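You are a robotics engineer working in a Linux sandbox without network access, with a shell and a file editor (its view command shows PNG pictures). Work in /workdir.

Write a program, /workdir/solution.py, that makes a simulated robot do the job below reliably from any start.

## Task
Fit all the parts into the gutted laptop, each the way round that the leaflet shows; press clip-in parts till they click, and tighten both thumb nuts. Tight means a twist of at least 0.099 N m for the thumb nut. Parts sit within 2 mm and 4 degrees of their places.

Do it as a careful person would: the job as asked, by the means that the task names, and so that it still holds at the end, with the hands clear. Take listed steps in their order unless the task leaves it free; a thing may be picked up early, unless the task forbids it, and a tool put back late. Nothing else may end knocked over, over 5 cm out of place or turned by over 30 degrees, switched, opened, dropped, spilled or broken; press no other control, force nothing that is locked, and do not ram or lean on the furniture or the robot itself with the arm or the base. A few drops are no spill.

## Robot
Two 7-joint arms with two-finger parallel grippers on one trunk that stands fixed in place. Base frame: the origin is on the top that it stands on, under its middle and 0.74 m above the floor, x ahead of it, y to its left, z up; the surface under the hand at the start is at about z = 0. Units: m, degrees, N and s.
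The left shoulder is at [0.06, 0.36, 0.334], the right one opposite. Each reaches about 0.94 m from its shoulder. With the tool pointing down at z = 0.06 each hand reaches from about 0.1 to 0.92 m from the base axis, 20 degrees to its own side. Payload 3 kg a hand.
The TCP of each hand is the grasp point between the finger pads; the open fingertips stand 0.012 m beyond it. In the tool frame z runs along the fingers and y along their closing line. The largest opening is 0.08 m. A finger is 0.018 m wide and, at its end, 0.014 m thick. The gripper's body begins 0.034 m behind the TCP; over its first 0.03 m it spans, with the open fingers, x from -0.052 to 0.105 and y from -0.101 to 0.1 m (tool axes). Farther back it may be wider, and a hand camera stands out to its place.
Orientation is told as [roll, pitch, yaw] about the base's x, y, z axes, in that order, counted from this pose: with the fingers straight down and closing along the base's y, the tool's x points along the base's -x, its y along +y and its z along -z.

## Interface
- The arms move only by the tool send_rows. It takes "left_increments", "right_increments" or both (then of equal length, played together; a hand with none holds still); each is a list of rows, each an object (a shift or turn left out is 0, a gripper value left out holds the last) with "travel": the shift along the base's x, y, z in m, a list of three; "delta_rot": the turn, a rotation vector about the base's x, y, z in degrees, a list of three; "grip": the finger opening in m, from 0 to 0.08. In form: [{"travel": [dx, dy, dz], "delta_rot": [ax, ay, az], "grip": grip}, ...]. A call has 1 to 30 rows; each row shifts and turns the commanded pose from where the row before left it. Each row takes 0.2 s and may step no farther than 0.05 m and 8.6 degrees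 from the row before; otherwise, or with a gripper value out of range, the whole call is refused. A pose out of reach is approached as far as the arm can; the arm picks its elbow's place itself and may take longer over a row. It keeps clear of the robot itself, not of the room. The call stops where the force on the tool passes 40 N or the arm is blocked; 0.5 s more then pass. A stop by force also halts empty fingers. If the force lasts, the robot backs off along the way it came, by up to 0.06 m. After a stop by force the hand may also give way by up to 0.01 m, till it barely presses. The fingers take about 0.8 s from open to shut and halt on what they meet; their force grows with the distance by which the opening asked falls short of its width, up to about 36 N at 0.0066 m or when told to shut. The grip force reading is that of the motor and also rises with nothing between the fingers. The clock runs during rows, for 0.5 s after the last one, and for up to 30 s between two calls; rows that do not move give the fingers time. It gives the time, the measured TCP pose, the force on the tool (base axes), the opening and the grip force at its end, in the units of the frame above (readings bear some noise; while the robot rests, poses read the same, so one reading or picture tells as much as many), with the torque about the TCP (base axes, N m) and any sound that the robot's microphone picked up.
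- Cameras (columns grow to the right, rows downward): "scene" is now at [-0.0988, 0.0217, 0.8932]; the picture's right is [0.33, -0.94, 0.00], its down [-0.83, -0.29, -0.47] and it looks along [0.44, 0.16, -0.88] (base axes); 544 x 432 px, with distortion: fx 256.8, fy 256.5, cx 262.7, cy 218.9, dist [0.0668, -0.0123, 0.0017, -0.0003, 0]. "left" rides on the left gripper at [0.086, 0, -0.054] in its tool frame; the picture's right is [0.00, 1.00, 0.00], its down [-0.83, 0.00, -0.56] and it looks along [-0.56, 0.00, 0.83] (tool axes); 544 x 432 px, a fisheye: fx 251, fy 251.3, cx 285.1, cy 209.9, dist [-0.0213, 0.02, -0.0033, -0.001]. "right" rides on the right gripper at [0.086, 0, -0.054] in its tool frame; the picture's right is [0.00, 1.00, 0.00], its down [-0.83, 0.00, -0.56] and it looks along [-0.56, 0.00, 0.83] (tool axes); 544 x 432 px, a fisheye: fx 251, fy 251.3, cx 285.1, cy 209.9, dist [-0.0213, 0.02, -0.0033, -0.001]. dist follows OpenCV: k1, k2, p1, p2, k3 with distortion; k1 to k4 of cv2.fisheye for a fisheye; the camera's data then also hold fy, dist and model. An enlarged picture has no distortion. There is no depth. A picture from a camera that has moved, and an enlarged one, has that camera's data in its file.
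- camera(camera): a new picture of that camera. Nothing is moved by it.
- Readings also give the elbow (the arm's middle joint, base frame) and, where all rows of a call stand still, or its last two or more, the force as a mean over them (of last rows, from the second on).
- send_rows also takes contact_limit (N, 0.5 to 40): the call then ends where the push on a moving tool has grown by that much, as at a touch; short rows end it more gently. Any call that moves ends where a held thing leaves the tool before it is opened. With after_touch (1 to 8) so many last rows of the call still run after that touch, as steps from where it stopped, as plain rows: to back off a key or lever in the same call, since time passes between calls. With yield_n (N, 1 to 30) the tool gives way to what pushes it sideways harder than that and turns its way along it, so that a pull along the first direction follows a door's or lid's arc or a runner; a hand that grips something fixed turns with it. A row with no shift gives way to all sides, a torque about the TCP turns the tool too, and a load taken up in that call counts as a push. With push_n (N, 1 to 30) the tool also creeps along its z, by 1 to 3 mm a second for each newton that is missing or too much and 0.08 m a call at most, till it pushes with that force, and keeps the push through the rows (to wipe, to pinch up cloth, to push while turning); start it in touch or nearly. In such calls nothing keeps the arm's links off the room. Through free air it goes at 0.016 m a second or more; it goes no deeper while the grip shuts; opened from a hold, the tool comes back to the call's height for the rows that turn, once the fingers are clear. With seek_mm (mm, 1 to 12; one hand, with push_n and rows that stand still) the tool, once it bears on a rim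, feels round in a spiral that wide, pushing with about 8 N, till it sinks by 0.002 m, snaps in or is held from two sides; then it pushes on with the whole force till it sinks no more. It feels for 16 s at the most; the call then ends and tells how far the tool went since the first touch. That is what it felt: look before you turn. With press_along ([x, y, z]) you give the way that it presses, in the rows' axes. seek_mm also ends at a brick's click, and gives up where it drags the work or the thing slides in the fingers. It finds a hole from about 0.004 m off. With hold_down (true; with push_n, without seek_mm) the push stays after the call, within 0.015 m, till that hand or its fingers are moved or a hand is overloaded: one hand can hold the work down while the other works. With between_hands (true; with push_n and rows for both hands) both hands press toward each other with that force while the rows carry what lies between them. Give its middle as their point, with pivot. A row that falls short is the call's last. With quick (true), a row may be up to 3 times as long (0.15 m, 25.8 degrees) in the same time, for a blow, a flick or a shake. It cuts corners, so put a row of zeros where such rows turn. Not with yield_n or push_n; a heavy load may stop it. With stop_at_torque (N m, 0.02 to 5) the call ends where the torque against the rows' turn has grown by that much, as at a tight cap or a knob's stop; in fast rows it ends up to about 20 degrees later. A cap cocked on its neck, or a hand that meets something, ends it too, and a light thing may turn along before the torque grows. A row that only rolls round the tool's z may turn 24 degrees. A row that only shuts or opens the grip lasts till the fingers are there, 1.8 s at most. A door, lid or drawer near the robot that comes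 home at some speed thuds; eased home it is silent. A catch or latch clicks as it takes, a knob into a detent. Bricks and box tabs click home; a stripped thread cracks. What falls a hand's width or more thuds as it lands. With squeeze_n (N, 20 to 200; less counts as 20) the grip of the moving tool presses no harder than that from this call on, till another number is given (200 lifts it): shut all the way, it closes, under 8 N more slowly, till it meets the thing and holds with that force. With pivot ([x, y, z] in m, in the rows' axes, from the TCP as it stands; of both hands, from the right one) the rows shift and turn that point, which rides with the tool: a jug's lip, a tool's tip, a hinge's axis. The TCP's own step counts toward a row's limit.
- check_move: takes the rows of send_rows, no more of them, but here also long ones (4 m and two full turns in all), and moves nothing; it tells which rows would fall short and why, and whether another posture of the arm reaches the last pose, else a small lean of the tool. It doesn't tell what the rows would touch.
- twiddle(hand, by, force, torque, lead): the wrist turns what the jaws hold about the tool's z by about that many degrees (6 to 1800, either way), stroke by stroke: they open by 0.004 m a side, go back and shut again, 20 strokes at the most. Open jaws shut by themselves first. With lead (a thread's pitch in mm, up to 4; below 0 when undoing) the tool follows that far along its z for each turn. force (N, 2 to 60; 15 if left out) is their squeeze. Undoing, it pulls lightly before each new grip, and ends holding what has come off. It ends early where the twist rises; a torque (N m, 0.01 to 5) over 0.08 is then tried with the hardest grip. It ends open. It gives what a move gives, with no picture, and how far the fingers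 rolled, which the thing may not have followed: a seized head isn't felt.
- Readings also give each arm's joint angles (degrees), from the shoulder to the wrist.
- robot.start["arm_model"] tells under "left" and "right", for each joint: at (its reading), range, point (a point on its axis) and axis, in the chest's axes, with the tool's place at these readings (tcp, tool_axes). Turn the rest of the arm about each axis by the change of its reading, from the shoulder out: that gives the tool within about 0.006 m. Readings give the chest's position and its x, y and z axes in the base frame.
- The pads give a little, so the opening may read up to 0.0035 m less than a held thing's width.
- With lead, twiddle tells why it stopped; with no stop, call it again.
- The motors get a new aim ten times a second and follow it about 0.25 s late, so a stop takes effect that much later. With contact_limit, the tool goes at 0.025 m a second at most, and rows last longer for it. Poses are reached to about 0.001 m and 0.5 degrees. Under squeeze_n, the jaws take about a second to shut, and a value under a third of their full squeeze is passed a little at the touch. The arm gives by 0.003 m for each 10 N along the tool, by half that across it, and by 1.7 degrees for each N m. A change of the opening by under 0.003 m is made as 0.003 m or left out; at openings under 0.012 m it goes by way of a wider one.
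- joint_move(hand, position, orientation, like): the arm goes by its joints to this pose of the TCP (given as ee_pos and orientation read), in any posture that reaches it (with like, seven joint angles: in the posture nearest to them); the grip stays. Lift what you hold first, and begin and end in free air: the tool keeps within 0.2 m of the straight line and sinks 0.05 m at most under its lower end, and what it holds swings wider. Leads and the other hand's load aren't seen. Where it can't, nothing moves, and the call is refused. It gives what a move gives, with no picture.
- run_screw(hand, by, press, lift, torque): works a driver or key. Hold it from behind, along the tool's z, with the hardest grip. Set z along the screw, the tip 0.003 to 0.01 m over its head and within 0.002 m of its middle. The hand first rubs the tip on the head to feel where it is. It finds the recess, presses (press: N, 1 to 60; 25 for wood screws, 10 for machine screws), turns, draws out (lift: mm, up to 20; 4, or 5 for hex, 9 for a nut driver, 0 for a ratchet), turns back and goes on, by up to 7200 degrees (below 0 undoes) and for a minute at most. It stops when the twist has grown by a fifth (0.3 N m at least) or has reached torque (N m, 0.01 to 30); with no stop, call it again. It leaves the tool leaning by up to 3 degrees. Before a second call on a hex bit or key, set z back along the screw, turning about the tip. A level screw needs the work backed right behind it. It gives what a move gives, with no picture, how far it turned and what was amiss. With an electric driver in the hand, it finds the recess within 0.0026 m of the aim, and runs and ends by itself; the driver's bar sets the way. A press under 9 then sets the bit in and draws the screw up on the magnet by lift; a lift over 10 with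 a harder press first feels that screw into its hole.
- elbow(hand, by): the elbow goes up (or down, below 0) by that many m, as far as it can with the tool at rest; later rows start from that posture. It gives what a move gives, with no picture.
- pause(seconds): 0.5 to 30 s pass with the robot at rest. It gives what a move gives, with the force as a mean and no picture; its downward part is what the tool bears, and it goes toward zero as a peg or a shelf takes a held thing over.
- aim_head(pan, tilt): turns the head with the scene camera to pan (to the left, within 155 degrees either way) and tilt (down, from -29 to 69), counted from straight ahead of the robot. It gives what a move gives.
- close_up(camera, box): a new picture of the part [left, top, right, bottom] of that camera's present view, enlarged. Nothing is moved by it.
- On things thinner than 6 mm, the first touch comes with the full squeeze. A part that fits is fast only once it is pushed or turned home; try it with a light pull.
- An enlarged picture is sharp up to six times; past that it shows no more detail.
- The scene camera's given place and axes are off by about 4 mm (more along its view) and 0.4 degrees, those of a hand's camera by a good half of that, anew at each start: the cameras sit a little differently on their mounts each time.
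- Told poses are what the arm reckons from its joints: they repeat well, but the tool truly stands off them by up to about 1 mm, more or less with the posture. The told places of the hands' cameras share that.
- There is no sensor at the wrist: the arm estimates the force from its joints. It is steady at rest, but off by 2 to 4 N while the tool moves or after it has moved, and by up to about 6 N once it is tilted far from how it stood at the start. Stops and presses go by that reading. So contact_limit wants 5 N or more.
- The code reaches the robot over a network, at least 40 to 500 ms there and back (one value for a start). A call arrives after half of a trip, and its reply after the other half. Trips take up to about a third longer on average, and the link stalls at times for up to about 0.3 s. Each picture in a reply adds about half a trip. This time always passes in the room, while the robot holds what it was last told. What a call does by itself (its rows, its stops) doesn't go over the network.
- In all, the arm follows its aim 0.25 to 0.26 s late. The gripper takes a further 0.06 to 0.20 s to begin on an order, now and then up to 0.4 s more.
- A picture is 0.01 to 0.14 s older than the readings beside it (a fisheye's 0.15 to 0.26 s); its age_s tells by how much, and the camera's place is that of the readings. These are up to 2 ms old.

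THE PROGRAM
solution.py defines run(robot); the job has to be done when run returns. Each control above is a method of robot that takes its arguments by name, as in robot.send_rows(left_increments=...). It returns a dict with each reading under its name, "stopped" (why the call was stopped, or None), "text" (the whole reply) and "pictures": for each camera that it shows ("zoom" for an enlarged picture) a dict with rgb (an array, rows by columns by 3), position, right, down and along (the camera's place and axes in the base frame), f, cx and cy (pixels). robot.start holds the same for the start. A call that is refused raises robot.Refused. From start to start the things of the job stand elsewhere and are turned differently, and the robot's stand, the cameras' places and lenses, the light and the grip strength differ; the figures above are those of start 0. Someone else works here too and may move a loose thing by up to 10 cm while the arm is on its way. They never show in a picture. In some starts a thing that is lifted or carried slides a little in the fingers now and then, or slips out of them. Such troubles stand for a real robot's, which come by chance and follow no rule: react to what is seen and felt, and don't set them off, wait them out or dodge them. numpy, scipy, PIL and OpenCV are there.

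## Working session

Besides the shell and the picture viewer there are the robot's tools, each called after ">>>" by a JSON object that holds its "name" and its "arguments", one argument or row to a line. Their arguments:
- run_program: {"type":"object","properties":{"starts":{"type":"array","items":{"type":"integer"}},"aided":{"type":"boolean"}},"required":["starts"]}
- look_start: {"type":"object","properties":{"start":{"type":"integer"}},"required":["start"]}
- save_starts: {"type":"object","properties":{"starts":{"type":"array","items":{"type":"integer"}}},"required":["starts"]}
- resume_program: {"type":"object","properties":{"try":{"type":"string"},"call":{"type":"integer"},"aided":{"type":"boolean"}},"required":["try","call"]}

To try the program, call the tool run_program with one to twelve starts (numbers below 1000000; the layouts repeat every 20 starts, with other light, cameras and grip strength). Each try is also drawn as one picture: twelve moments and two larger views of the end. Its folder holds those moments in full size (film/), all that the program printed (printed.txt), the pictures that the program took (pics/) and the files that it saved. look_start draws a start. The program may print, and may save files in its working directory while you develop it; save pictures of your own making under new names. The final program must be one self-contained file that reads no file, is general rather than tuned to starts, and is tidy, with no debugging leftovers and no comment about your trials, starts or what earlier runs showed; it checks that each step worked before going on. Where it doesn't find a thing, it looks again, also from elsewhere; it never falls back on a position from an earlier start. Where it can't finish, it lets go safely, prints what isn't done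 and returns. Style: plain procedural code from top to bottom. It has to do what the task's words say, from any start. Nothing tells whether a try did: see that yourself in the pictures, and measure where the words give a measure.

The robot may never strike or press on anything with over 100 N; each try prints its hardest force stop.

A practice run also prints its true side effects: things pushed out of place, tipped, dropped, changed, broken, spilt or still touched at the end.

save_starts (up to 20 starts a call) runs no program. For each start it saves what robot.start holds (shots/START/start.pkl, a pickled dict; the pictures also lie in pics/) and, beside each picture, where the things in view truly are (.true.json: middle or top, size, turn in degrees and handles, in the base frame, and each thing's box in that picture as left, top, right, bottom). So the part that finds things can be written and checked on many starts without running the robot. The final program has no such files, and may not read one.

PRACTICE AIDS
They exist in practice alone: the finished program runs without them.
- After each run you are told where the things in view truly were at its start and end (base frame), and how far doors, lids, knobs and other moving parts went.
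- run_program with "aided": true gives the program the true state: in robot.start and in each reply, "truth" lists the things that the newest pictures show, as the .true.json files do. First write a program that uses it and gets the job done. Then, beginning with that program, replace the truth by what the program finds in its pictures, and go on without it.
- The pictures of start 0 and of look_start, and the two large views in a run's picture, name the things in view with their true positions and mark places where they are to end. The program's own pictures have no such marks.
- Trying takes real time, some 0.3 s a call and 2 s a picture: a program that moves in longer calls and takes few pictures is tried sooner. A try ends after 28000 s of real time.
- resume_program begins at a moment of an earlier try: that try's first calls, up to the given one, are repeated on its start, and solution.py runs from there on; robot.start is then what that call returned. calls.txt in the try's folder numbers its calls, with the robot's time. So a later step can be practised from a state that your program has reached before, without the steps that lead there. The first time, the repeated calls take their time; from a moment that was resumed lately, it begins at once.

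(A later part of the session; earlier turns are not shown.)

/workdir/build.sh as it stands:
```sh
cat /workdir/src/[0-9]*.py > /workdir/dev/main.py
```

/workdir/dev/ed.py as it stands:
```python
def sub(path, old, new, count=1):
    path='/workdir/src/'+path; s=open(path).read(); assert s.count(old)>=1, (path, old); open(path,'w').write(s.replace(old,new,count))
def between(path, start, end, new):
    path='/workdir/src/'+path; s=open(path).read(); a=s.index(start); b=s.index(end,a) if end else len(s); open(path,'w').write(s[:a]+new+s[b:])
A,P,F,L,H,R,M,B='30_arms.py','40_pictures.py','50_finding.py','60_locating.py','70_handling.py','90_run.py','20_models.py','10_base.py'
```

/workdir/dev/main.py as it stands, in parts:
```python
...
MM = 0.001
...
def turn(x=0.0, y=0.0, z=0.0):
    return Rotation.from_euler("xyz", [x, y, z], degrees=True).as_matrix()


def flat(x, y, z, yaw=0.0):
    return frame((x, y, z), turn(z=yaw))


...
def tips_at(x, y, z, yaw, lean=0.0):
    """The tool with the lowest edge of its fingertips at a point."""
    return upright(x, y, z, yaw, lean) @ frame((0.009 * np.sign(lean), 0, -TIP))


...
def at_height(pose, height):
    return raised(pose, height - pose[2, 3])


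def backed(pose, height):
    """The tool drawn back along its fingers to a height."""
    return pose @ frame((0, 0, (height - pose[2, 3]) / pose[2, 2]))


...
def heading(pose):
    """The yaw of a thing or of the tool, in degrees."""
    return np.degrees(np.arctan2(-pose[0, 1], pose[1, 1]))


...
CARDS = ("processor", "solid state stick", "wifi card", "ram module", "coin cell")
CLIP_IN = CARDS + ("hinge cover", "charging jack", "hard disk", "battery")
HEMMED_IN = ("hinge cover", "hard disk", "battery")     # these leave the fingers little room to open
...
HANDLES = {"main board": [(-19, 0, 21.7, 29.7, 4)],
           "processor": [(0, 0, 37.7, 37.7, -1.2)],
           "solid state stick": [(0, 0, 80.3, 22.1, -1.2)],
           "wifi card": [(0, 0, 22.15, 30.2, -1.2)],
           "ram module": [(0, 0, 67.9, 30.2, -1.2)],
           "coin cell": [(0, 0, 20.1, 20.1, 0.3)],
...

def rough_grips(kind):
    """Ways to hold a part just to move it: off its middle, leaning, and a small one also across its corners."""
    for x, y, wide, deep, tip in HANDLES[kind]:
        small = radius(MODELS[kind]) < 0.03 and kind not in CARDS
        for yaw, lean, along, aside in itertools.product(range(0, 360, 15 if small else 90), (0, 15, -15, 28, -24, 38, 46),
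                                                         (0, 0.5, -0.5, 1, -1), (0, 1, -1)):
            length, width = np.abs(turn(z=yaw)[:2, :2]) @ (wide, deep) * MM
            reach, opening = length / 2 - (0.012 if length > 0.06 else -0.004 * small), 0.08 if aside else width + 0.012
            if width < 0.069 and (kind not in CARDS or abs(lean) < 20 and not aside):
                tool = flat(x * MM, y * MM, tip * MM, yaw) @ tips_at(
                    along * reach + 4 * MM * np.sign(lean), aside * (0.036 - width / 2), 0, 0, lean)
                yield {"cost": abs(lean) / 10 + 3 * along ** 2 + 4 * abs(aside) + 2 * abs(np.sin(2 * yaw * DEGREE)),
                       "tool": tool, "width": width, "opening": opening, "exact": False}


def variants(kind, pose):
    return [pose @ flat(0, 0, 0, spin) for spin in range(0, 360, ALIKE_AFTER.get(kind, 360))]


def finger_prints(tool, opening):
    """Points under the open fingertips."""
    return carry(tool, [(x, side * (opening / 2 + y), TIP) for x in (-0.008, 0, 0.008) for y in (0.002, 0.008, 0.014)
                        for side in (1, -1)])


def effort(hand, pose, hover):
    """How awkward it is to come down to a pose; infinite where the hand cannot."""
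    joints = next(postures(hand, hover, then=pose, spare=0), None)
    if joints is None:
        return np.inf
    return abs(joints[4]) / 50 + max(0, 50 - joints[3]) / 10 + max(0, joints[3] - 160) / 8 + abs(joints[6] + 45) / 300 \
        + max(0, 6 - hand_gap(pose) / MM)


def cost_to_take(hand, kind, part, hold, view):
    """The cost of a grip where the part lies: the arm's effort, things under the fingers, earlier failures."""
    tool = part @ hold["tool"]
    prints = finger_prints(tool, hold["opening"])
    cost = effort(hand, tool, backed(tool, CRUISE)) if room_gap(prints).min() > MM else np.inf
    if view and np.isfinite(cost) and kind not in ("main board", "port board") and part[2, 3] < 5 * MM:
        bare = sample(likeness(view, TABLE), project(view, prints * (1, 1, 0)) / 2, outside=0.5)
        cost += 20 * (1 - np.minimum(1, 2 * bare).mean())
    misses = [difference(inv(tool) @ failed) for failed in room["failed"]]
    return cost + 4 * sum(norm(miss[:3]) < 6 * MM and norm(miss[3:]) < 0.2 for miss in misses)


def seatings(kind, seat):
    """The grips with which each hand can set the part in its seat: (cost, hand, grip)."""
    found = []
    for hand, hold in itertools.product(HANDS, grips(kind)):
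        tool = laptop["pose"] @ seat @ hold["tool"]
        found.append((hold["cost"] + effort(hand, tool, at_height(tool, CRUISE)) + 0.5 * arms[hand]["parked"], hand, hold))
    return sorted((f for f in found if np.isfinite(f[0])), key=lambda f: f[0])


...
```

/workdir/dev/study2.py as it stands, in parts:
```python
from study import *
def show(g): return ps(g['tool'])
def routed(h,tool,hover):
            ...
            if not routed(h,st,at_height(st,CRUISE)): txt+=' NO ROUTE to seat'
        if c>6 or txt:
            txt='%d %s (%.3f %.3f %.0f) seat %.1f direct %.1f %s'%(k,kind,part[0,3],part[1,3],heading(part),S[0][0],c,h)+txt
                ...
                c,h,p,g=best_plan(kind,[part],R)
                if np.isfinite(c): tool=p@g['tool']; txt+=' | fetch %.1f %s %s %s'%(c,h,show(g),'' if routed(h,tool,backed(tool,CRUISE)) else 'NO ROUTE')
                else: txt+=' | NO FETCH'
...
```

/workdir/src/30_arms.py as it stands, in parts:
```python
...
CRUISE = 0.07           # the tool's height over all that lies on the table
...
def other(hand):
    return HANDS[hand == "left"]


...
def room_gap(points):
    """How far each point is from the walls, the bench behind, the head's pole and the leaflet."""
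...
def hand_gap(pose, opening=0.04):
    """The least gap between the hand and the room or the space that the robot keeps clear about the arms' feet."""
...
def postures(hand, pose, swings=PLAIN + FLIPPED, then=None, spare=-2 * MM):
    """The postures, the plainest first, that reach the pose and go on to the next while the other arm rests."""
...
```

```bash
cd /workdir; python - <<'EOF'
exec(open('/workdir/dev/ed.py').read())
between(H,'def rough_grips','def variants','''def rough_grips(kind):
    """Ways to hold a part just to move it: leaning, by its very end, or with one finger sweeping it to the other."""
    for x, y, wide, deep, tip in HANDLES[kind]:
        small, thin = max(wide, deep) < 21 and len(HANDLES[kind]) == 1, kind in CARDS
        for yaw, lean, (along, aside) in itertools.product(
                range(0, 360, 15), (0, 15, -15) if thin else (0, 15, -15, 28, -24, -33, 38, 46),
                ((0, 0), (0.5, 0), (-0.5, 0), (1, 0), (-1, 0), (0, 0.5), (0, -0.5), (0, 1), (0, -1))):
            length, width = np.abs(turn(z=yaw)[:2, :2]) @ (wide, deep) * MM
            askew = 0 if kind in ROUND else 45 - abs(yaw % 90 - 45)
            reach = length / 2 - (0.012 if length > 0.06 else 2 * MM if lean or thin else -2 * MM)
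            if kind in ROUND:
                width, reach = wide * MM, 3 * MM
            if width < 0.069 and not (thin and aside) and askew <= (45 * small if not along else 0) + 15 * (length < 0.06):
                slack = abs(aside) * (0.068 - width)
                tool = flat(x * MM, y * MM, tip * MM, yaw) @ tips_at(
                    along * reach + 4 * MM * np.sign(lean), np.sign(aside) * slack / 2, 0, 0, lean)
                yield {"cost": abs(lean) / 10 + 3 * along ** 2 + 4 * abs(aside) + askew / 10, "tool": tool,
                       "width": width, "opening": width + 0.012 + slack, "exact": False}


''')
sub(M,'''CLIP_IN =''','''ROUND = ("coin cell", "thumb nut")
CLIP_IN =''')
sub(H,'''def effort(hand, pose, hover):
    """How awkward it is to come down to a pose; infinite where the hand cannot."""
    joints = next(postures(hand, hover, then=pose, spare=0), None)
''','''def effort(hand, pose, hover, opening):
    """How awkward it is to come down to a pose; infinite where the hand cannot."""
    gap = hand_gap(pose, opening)
    joints = next(postures(hand, hover, then=pose, spare=0), None) if gap > 0 else None
''')
sub(H,"max(0, 6 - hand_gap(pose) / MM)","max(0, 8 - gap / MM)")
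sub(H,'''    prints = finger_prints(tool, hold["opening"])
    cost = effort(hand, tool, backed(tool, CRUISE)) if room_gap(prints).min() > MM else np.inf
''','''    prints, cost = finger_prints(tool, hold["opening"]), effort(hand, tool, backed(tool, CRUISE), hold["opening"])
''')
sub(H,'effort(hand, tool, at_height(tool, CRUISE)) + 0.5','effort(hand, tool, at_height(tool, CRUISE), hold["opening"]) + 0.5')
EOF
sh build.sh; python - <<'EOF'
import re
s=open('/workdir/dev/study2.py').read()
s=s.replace("txt+=' | fetch %.1f %s %s %s'%(c,h,show(g),","txt+=' | fetch %.1f %s gap %.1f %s %s'%(c,h,hand_gap(tool,g['opening'])*1e3,show(g),").replace("if c>6 or txt:","if c>S[0][0]+6 or txt or S[0][0]>6:").replace("def show(g): return ps(g['tool'])","def show(g): return '%.0f %.0f lean %.0f yaw %.0f open %.0f'%(*g['tool'][:2,3]*1e3,np.degrees(np.arcsin(g['tool'][2,0])),heading(g['tool']),g['opening']*1e3)")
open('/workdir/dev/study2.py','w').write(s)
EOF
cat > study.sh <<'EOF'
export OMP_NUM_THREADS=1 OPENBLAS_NUM_THREADS=1; cd /workdir/dev; (python ${1:-study2.py} 'range(0,20,2)' > /tmp/s0.txt &  python ${1:-study2.py} 'range(1,20,2)' > /tmp/s1.txt; wait); cat /tmp/s0.txt /tmp/s1.txt | sort -n -s -k1,1 | cut -c1-170 | sed 's/direct inf None//'
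EOF
sh study.sh
```

```text
1 charging jack (0.065 0.028 -139) seat 0.0  | fetch 10.7 right gap 8.0 -13 -22 lean 46 yaw 165 open 80  1s
2 cooling fan NOT SEEN
2 thumb nut (0.132 0.273 -169) seat 0.3  | NO FETCH 1s
3 hinge cover (0.084 -0.047 -115) seat 0.2  | fetch 7.0 left gap 6.9 0 10 lean 46 yaw 90 open 56  1s
3 battery (0.575 0.282 -26) seat 7.2 direct 10.7 left 0s
3 speaker (0.672 0.173 44) seat 6.3  | fetch 3.9 left gap 14.1 -3 11 lean -15 yaw -75 open 48  0s
4 cooling fan (0.569 0.655 179) seat 0.1 direct 8.5 left | fetch 3.0 left gap 6.0 -0 -15 lean -0 yaw 90 open 68  1s
4 charging jack (0.651 -0.182 57) seat 0.0  | fetch 1.1 right gap 9.5 0 4 lean -0 yaw -90 open 30  0s
4 battery (0.547 0.113 -1) seat 0.1  | fetch 5.1 left gap 7.8 -67 0 lean -15 yaw -0 open 68  0s
5 thumb nut (0.103 0.054 43) seat 0.2 direct 6.5 left | fetch 2.9 right gap 9.9 1 -1 lean -24 yaw 135 open 28  1s
6 thumb nut (0.051 -0.222 71) seat 0.2  | fetch 6.8 right gap 6.5 3 6 lean 46 yaw 60 open 28  3s
6 hinge cover (0.116 -0.062 -41) seat 0.3  | fetch 1.6 left gap 13.9 12 -0 lean -0 yaw 180 open 28  0s
6 charging jack (0.643 -0.085 -124) seat 0.0  | fetch 1.7 left gap 8.7 0 1 lean -15 yaw 90 open 30  1s
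7 thumb nut (0.128 0.215 -151) seat 0.4 direct 6.8 left | fetch 1.7 right gap 12.7 -1 -1 lean -15 yaw -120 open 28  1s
7 hard disk (0.622 0.084 -111) seat 9.9 direct 11.3 right 1s
7 speaker (0.095 0.031 -57) seat 0.1  | fetch 4.6 right gap 13.5 0 15 lean -33 yaw -90 open 36  0s
8 thumb nut (0.051 -0.222 -74) seat 0.2  | fetch 6.0 right gap 8.0 -3 6 lean 46 yaw 120 open 28  1s
8 speaker (0.474 -0.062 118) seat 6.9 direct 7.1 right 0s
9 thumb nut (0.083 0.496 141) seat 0.1  | fetch 6.3 left gap 7.9 8 -2 lean 46 yaw -15 open 28  2s
9 hard disk (0.507 0.180 72) seat 11.7 direct 12.0 left 0s
9 battery (0.613 0.471 -15) seat 3.1  | NO FETCH 0s
10 wifi card (0.207 -0.334 -88) seat 0.3 direct 12.2 left | fetch 4.1 left gap 8.0 -2 6 lean -15 yaw -75 open 41  0s
10 thumb nut (0.098 0.027 -100) seat 0.3 direct 13.1 right | fetch 4.9 left gap 7.8 0 5 lean -33 yaw -90 open 28  1s
10 hinge cover (0.074 -0.219 -47) seat 0.3  | fetch 4.5 left gap 7.4 0 3 lean -33 yaw -90 open 56  0s
10 hinge cover (0.015 -0.093 -140) seat 0.3 direct 11.1 right | fetch 6.7 left gap 7.2 -1 5 lean 38 yaw 105 open 58  7s
11 port board (0.096 0.172 -97) seat 3.0  | fetch 2.8 right gap 26.5 11 12 lean -0 yaw 180 open 55  1s
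11 thumb nut (0.190 0.289 145) seat 0.4 direct 11.6 right | fetch 2.8 right gap 10.3 -1 0 lean -24 yaw -0 open 28  1s
11 hinge cover (0.622 0.086 177) seat 0.1  | fetch 0.2 left gap 41.0 0 -0 lean -0 yaw 180 open 28  0s
12 main board (0.367 0.551 -81) seat 0.0 direct 7.2 left | fetch 0.5 left gap 37.6 -19 -0 lean -0 yaw 180 open 42  0s
12 thumb nut NOT SEEN
12 charging jack (0.178 -0.274 -15) seat 0.0  | fetch 3.7 left gap 14.3 0 3 lean -33 yaw -90 open 30  0s
13 hinge cover (0.131 -0.061 -23) seat 0.3  | fetch 0.7 left gap 13.6 0 -0 lean -0 yaw 180 open 28  0s
13 charging jack (-0.034 0.077 153) seat 0.0  | fetch 8.9 right gap 8.6 3 -3 lean 38 yaw -45 open 34  5s
13 battery (0.522 0.191 106) seat 4.1  | fetch 0.0 right gap 48.6 -0 0 lean -0 yaw -0 open 68  1s
13 speaker (0.450 0.033 -60) seat 8.8 direct 9.2 left 0s
14 thumb nut (0.136 0.252 -100) seat 0.2  | fetch 4.6 right gap 7.8 4 2 lean -33 yaw -150 open 28  1s
14 hinge cover (0.080 -0.087 -159) seat 0.1  | fetch 3.5 right gap 7.6 0 0 lean -0 yaw -90 open 56  1s
14 charging jack (0.691 0.170 -122) seat 0.0  | fetch 5.0 left gap 8.4 1 -3 lean -33 yaw 105 open 33  0s
14 battery (0.584 0.162 -177) seat 7.5 direct 7.9 right 0s
15 ram module (0.144 -0.044 -92) seat 0.1 direct 6.4 left | fetch 0.7 left gap 17.7 0 0 lean -0 yaw -90 open 80  0s
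15 thumb nut (0.006 0.173 -70) seat 0.2 direct 7.5 left | fetch 4.0 right gap 19.0 -1 -5 lean 38 yaw -105 open 28  41s
15 charging jack (-0.062 0.090 42) seat 0.0  | fetch 5.9 right gap 21.1 1 5 lean 38 yaw 75 open 33  26s
15 speaker (0.463 -0.188 -49) seat 8.9 direct 9.1 right 1s
16 main board (0.137 0.577 76) seat 0.1 direct 6.3 left | fetch 3.3 left gap 49.4 -19 -0 lean -0 yaw 180 open 42  1s
16 battery (0.519 0.203 -1) seat 10.2  | fetch 3.2 left gap 22.7 -68 0 lean -0 yaw -0 open 68  0s
16 speaker (0.357 -0.143 106) seat 8.8 direct 9.1 left 0s
17 port board (0.052 0.166 -114) seat 1.5  | fetch 3.4 right gap 14.7 10 1 lean -24 yaw -90 open 21  1s
17 hard disk NO SEATING
17 speaker (0.138 0.267 4) seat 0.1  | fetch 6.6 right gap 7.3 4 -16 lean -33 yaw 105 open 48  1s
18 battery (0.527 0.175 -149) seat 7.2 direct 7.5 right 0s
18 speaker (0.566 0.005 147) seat 8.8 direct 9.4 left 0s
19 battery (0.520 0.193 -91) seat 7.2 direct 7.3 right 0s
```

```bash
cd /workdir && wc -l src/*.py && cat src/10_base.py src/20_models.py
```

```text
   89 src/10_base.py
  180 src/20_models.py
  325 src/30_arms.py
  116 src/40_pictures.py
  166 src/50_finding.py
  205 src/60_locating.py
  291 src/70_handling.py
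   99 src/90_run.py
 1471 total
"""Refit the gutted laptop: find each part with the hand cameras, set it in its place, press it home, tighten the nuts.

A pose is a 4 x 4 matrix in metres. A model is a list of upright prisms, written in millimetres in the thing's own
frame. The laptop's frame has x to the right and y toward the hinges; each part has the same axes once it is fitted.
"""
import heapq
import itertools

import cv2
import numpy as np
from numpy.linalg import inv, norm
from scipy.optimize import least_squares
from scipy.spatial.transform import Rotation

MM = 0.001
DEGREE = np.pi / 180
HANDS = ("left", "right")
TIP = 0.0127        # the fingertips beyond the tool's point


class Trouble(Exception):
    """A step did not work as it should."""


# ---------------------------------------------------------------- poses

def frame(position=(0, 0, 0), axes=np.eye(3)):
    pose = np.eye(4)
    pose[:3, :3], pose[:3, 3] = axes, position
    return pose


def turn(x=0.0, y=0.0, z=0.0):
    return Rotation.from_euler("xyz", [x, y, z], degrees=True).as_matrix()


def flat(x, y, z, yaw=0.0):
    return frame((x, y, z), turn(z=yaw))


def upright(x, y, z, yaw, lean=0.0):
    """The tool with its fingers down, leaning about its closing line."""
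    return frame((x, y, z), turn(y=lean + 180, z=yaw))


def tips_at(x, y, z, yaw, lean=0.0):
    """The tool with the lowest edge of its fingertips at a point."""
    return upright(x, y, z, yaw, lean) @ frame((0.009 * np.sign(lean), 0, -TIP))


def raised(pose, by):
    return frame((0, 0, by)) @ pose


def at_height(pose, height):
    return raised(pose, height - pose[2, 3])


def backed(pose, height):
    """The tool drawn back along its fingers to a height."""
    return pose @ frame((0, 0, (height - pose[2, 3]) / pose[2, 2]))


def nudge(step):
    return frame(step[:3], Rotation.from_rotvec(step[3:]).as_matrix())


def difference(pose):
    return np.r_[pose[:3, 3], Rotation.from_matrix(pose[:3, :3]).as_rotvec()]


def carry(pose, points):
    return np.asarray(points) @ pose[:3, :3].T + pose[:3, 3]


def heading(pose):
    """The yaw of a thing or of the tool, in degrees."""
    return np.degrees(np.arctan2(-pose[0, 1], pose[1, 1]))


def apart(a, b):
    return norm(a[:2, 3] - b[:2, 3])


def doubt(across, up, tilt, yaw):
    """The covariance of a pose, from millimetres and degrees."""
    return np.diag(np.r_[across * MM, across * MM, up * MM, tilt * DEGREE, tilt * DEGREE, yaw * DEGREE] ** 2)


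# ---------------------------------------------------------------- what the things look like

TABLE, PINK, FLOOR, HOLE = (70, 115, 115), (220, 150, 165), (94, 101, 104), (45, 50, 50)
DARK, GREY, SILVER, STEEL, WHITE = (58, 63, 63), (118, 127, 130), (160, 171, 174), (195, 208, 208), (212, 226, 224)
GREEN, BLUE, RED = (62, 118, 88), (62, 90, 128), (145, 72, 66)
YELLOW, GOLD, COPPER, BEIGE = (228, 200, 88), (195, 178, 90), (177, 114, 70), (215, 214, 180)


def prism(rim, low, high, colour, sharp=True):
    """The rim runs anticlockwise. Only sharp prisms have edges to measure by; the others just hide things."""
    return {"rim": np.array(rim, float) * MM, "low": low * MM, "high": high * MM, "colour": colour, "sharp": sharp,
            "shade": 0.55}


def smooth(shape):
    """A shape with rounded rims, of which only the outline shows."""
    return dict(shape, shade=1.0)


def block(x, y, wide, deep, low, high, colour, corner=0.0, sharp=True):
    rim = []
    for k, (sx, sy) in enumerate(((1, 1), (-1, 1), (-1, -1), (1, -1))):
        for a in np.radians(90 * k + np.linspace(0, 90, 4 if corner else 1)):
            rim.append((x + sx * (wide / 2 - corner) + corner * np.cos(a),
                        y + sy * (deep / 2 - corner) + corner * np.sin(a)))
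    return prism(rim, low, high, colour, sharp)


def patch(left, right, front, back, level, colour):
    return block((left + right) / 2, (front + back) / 2, right - left, back - front, level, level, colour)


def disc(x, y, wide, low, high, colour, deep=None, sharp=True):
    a = np.linspace(0, 2 * np.pi, 20, endpoint=False)
    return prism(np.c_[x + wide / 2 * np.cos(a), y + (deep or wide) / 2 * np.sin(a)], low, high, colour, sharp)


def pipe_side(offset):
    a = np.radians(np.linspace(0, 90, 7))
    first = np.c_[-31 - (15 + offset) * np.sin(a), 15 - (15 + offset) * np.cos(a)]
    second = np.c_[-61 + (15 - offset) * np.cos(a), 31 + (15 - offset) * np.sin(a)]
    return np.vstack([(14, -offset), first, second, (-116, 46 - offset)])


BOARD_POSTS = ((-66, -14), (-66, 82), (130, -14), (130, 82), (32, 34))
PINS = [(-66, 82, 18.5), (130, -14, 18.5), (-140, -6, 16.8), (-112, -6, 16.8), (-146, 31, 16.5), (-100, 77, 16.5),
        *((x, y, 16.5) for x in (-148, 148) for y in (-51, -89))]
BOSSES = [(x, y) for x in (-162, 0, 162) for y in (-106, 106)]
WALLS = ((0, -113.7, 328, 2.5), (-168.7, -65, 2.5, 88), (-168.7, 60, 2.5, 98), (168.7, -24, 2.5, 170),
         (168.7, 97, 2.5, 24), (0, 113.7, 55, 2.5), (-125, 113.7, 78, 2.5), (125, 113.7, 78, 2.5))
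CARD_SOCKETS = ((38, 26, 65.5), (38, -24, 65.5), (89, 28, 19.9))
CHIPS = ((-96.5, 23.5, 7.4), (-96.5, 11.5, 7.4), (-96.5, -0.5, 7.4), (-28.9, 34.9, 14.7), (-13.5, 36.4, 9.6),
         (-38, -16, 8.5), (23.5, 0.4, 7.5), (53.8, 0.4, 7.7), (84, 0, 8.75))
MODELS = {
    "laptop": [
        block(0, 0, 339.5, 229.5, 0, 10, FLOOR, sharp=False),
        *(disc(x, y, 8.1, 13, 13, GOLD) for x, y in BOARD_POSTS),
        *(disc(x, -6, 7.3, 11.9, 11.9, GOLD) for x in (-140, -112)),
        *(disc(x, y, 3.6, 10, top - 2, FLOOR, sharp=False) for x, y, top in PINS),
        *(disc(x, y, 1.9, top, top, WHITE) for x, y, top in PINS),
        *(disc(x, y, 6, 10, 16.2, DARK, sharp=False) for x, y in BOSSES),
        *(disc(x, y, 3.2, 16.3, 16.3, GOLD) for x, y in BOSSES),
        *(block(x, 105, 40, 12, 10, 16.8, STEEL, sharp=False) for x in (-57, 57)),
        *(block(x, 105, 36.6, 8.5, 18, 18, WHITE) for x in (-57, 57)),
        *(block(*wall, 10, 17.6, FLOOR, sharp=False) for wall in WALLS),
        *(block(*wall, 17.7, 17.7, STEEL) for wall in WALLS)],
    "main board": [
        block(0, 0, 208.15, 108.15, 0, 1.6, BLUE, 2), block(-19, 0, 21.7, 29.7, 1.6, 10.6, STEEL, 0.7),
        disc(-98, 48, 4.5, 1.61, 1.61, HOLE), disc(98, -48, 4.5, 1.61, 1.61, HOLE),
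        block(-68, 16, 34, 34, 1.6, 4.9, BEIGE),
        *(disc(-68, y, 9.3, 1.6, 7.55, GOLD) for y in (46, -14)),
        *(disc(-68, y, 5, 7.55, 14.5, STEEL, sharp=False) for y in (46, -14)),
        *(disc(-68, y, 3, 17, 17, WHITE) for y in (46, -14)),
        *(block(x, y, wide, 23.6, 1.6, 4.9, DARK) for x, y, wide in CARD_SOCKETS),
        *(block(x, y - 10.7, wide, 2.2, 4.95, 4.95, GOLD) for x, y, wide in CARD_SOCKETS),
        block(-56, -40, 77.5, 15.9, 1.6, 4.9, DARK), block(-93.65, -40, 2.2, 15.9, 4.95, 4.95, GOLD),
        disc(89, -22, 16, 1.6, 4.9, DARK), disc(89, -22, 8.1, 4.95, 4.95, GOLD),
        block(27, 50.5, 34.2, 5.2, 1.6, 2.9, WHITE),
        *(block(x, -50.6, 14.2, 5.2, 1.6, 2.9, WHITE) for x in (11, 37, 67)),
        *(block(x, y, wide, wide, 1.8, 1.8, DARK) for x, y, wide in CHIPS)],
    "processor": [
        block(0, 0, 37.7, 37.7, 0, 1.6, GREEN), block(0, 0, 18.1, 11.9, 1.6, 2.5, GREY),
        prism([(-18.1, -18.1), (-10, -18.1), (-18.1, -10)], 1.65, 1.65, YELLOW)],
    "solid state stick": [
        block(0, 0, 80.3, 22.1, 0, 1.65, DARK), block(9.1, 0, 47.6, 17.5, 1.65, 3.45, DARK, sharp=False),
        patch(-14, 32.2, -8.06, 8.06, 3.5, WHITE), patch(-40.1, -36, -10.2, 10.2, 1.66, GOLD)],
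    "wifi card": [
        block(0, 0, 22.15, 30.2, 0, 1.68, RED, 1), block(0, 0, 18, 18, 1.68, 3.45, GREY, sharp=False),
        block(0, 0, 17.1, 17.1, 3.5, 3.5, WHITE), *(disc(x, 12, 2.7, 2.9, 2.9, GOLD) for x in (-5, 5)),
        patch(-9.06, -3.75, -14.9, -11.35, 1.69, GOLD), patch(-1.35, 9.5, -14.9, -11.35, 1.69, GOLD)],
    "ram module": [
        block(0, 0, 67.9, 30.2, 0, 1.64, GREEN, 1),
        *(block(16.07 * k, 2, 12.1, 18.1, 1.64, 3.27, DARK) for k in (-1.5, -0.5, 0.5, 1.5)),
        patch(-32.3, -10.2, -14.9, -11.35, 1.65, GOLD), patch(-6.8, 31.7, -14.9, -11.35, 1.65, GOLD)],
    "coin cell": [disc(0, 0, 20.1, 0, 2.85, STEEL)],
    "cooling fan": [
        block(0, 0, 56.2, 56.2, 0, 9.85, DARK, 3), block(0, 0, 55.8, 55.8, 9.9, 9.9, STEEL, 3),
        disc(0, 0, 38.1, 9.91, 9.91, DARK), disc(0, 0, 15.1, 9.92, 9.92, STEEL),
        prism([(0, 27.2), (-6.75, 20.1), (6.75, 20.1)], 9.92, 9.92, RED),
        *(disc(s, s, 4.5, 9.91, 9.91, HOLE) for s in (-23, 23))],
    "port board": [
        block(0, 0, 62.25, 28.15, 0, 1.56, GREEN, 2), block(-23.5, 0, 16.5, 14.5, 1.56, 9.3, STEEL),
        block(10.55, 0, 8.9, 18, 1.56, 7.8, WHITE), *(disc(x, 0, 4.4, 1.57, 1.57, HOLE) for x in (-3, 25))],
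    "heat sink": [
        block(0, 0, 30, 76, 10.7, 13.7, GREY, 4), *(disc(0, y, 5.9, 13.71, 13.71, HOLE) for y in (-30, 30)),
        block(-86.8, 46.2, 57.8, 16.2, 0, 13.3, COPPER),
        prism(np.vstack([pipe_side(-5), pipe_side(5)[::-1]]), 13.8, 15.5, COPPER)],
    "thumb nut": [
        disc(0, 0, 15, 9, 9, GOLD), disc(0, 0, 16.2, 0, 8.3, HOLE, sharp=False), disc(0, 0, 5.9, 9.01, 9.01, HOLE)],
    "hinge cover": [smooth(block(0, 0, 43.8, 15.65, 0, 10.2, GREY, 0.6))],
    "charging jack": [
        smooth(block(0, 0, 17.9, 13.8, 0.7, 10.7, YELLOW, 1)), patch(-8.06, -1.94, -7.17, 7.17, 11.3, STEEL)],
    "hard disk": [
        block(0, 0, 78.1, 53.6, 0, 8.3, SILVER), patch(-21.75, 34.25, -21, 21, 8.9, WHITE),
        patch(-39, -32.7, -18, 18, 8.9, DARK)],
    "battery": [
        block(0, 0, 160, 55.6, 0, 8.4, DARK), patch(-64.3, 14.2, -22.1, -9, 8.9, WHITE),
        patch(54.1, 72.8, 19.9, 28.2, 8.9, WHITE)],
    "speaker": [
        block(0, 0, 24.1, 50.2, 0, 9, DARK, 3.5), disc(0, 0, 16.15, 9.5, 9.5, STEEL, 25.7),
        *(disc(0, y, 8.45, 9.55, 9.55, BLUE) for y in (-19, 19)),
        *(disc(0, y, 4.3, 9.56, 9.56, HOLE) for y in (-19, 19))],
}
ALIKE_AFTER = {"coin cell": 30, "thumb nut": 30, "hinge cover": 180, "speaker": 180}
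TRAY, LEAFLET = 14 * MM, 0.423        # the height of the cards on their tray, the width of the leaflet
PITCH, TIGHT = 0.8 * MM, 0.125        # the studs' thread, and the twist to tighten to (N m)
CARDS = ("processor", "solid state stick", "wifi card", "ram module", "coin cell")
ROUND = ("coin cell", "thumb nut")
CLIP_IN = CARDS + ("hinge cover", "charging jack", "hard disk", "battery")
HEMMED_IN = ("hinge cover", "hard disk", "battery")     # these leave the fingers little room to open

# The leaflet's steps: each part and where its foot belongs in the laptop.
STEPS = (("main board", 32, 34, 13),
         ("processor", -36, 50, 17.9), ("solid state stick", -24, -6, 17.9), ("wifi card", 121, 62, 17.9),
         ("ram module", 70, 60, 17.9), ("ram module", 70, 10, 17.9), ("coin cell", 121, 12, 17.9),
         ("cooling fan", -123, 54, 10), ("port board", -137, -6, 11.9),
         ("heat sink", -36, 50, 10), ("thumb nut", -36, 80, 23.5), ("thumb nut", -36, 20, 23.5),
         ("hinge cover", -57, 105, 10), ("hinge cover", 57, 105, 10), ("charging jack", 158, 72, 10),
         ("hard disk", 85, -70, 10), ("battery", -44, -70, 10), ("speaker", -148, -70, 10), ("speaker", 148, -70, 10))

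# Grips that leave the fingers room in the laptop, the best first: where on the part (x, y), the closing line,
# the width there, the fingertips' height over the part's foot, and how far over its seat the part is let go.
GRIPS = {"main board": [(-19, 0, "y", 29.7, 7.6, 0)],
         "processor": [(0, 0, "x", 37.7, -1.2, 0)],
         "solid state stick": [(5, 0, "y", 22.1, -1.2, 0)],
         "wifi card": [(0, 0, "x", 22.15, -1.0, 1.2)],
         "ram module": [(x, 0, "y", 30.2, -1.2, 0) for x in (0, 20, -20)],
         "coin cell": [(0, 0, "y", 20.1, 0.3, 2.4)],
         "cooling fan": [(0, 0, "y", 56.2, 4.5, 0), (0, 0, "x", 56.2, 5.5, 0)],
         "port board": [(10.5, 0, "y", 18, 2.5, 0)],
         "heat sink": [(-46, 23, "x", 10, 12, 0)],
         "thumb nut": [(0, 0, "x", 16.2, 4.2, 0)],
         "hinge cover": [(0, 6.5, "x", 43.8, 5.7, 3)],
         "charging jack": [(-2, 0, "y", 13.8, 4.5, 0)],
         "hard disk": [(0, 0, "y", 53.6, 3, 0)],
         "battery": [(x, 0, "y", 55.6, 3, 0) for x in (0, 22, -25, -50, 62)],
         "speaker": [(0, 0, "y", 50.2, 3, 0), (0, 0, "x", 24.1, 4.5, 4.5)]}
# The blocks by which a part can be fetched out of a corner: where (x, y), their size, and the fingertips' height.
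HANDLES = {"main board": [(-19, 0, 21.7, 29.7, 4)],
           "processor": [(0, 0, 37.7, 37.7, -1.2)],
           "solid state stick": [(0, 0, 80.3, 22.1, -1.2)],
           "wifi card": [(0, 0, 22.15, 30.2, -1.2)],
           "ram module": [(0, 0, 67.9, 30.2, -1.2)],
           "coin cell": [(0, 0, 20.1, 20.1, 0.3)],
           "cooling fan": [(0, 0, 56.2, 56.2, 1.5)],
           "port board": [(10.5, 0, 8.9, 18, 2.5), (-23.5, 0, 16.5, 14.5, 2.5)],
           "heat sink": [(-46, 23, 10, 16, 10), (0, 0, 30, 76, 8)],
           "thumb nut": [(0, 0, 16.2, 16.2, 1.5)],
           "hinge cover": [(0, 0, 43.8, 15.65, 1.5)],
           "charging jack": [(0, 0, 17.9, 13.8, 1.5)],
           "hard disk": [(0, 0, 78.1, 53.6, 1.5)],
           "battery": [(0, 0, 160, 55.6, 1.5)],
           "speaker": [(0, 0, 24.1, 50.2, 1.5)]}
# Where a part is pressed home (x, y), and how high it is there.
PRESS = {"main board": (-19, 0, 10.6), "processor": (0, 0, 2.5), "solid state stick": (0, 0, 3.5),
         "wifi card": (0, 0, 3.5), "ram module": (0, 0, 3.27), "coin cell": (0, 0, 2.85), "cooling fan": (0, 0, 9.9),
         "port board": (10.5, 0, 7.8), "hinge cover": (0, 0, 10.2), "charging jack": (0, 0, 11.3),
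         "hard disk": (0, 0, 8.9), "battery": (0, 0, 8.4), "speaker": (0, 0, 9.5)}
```

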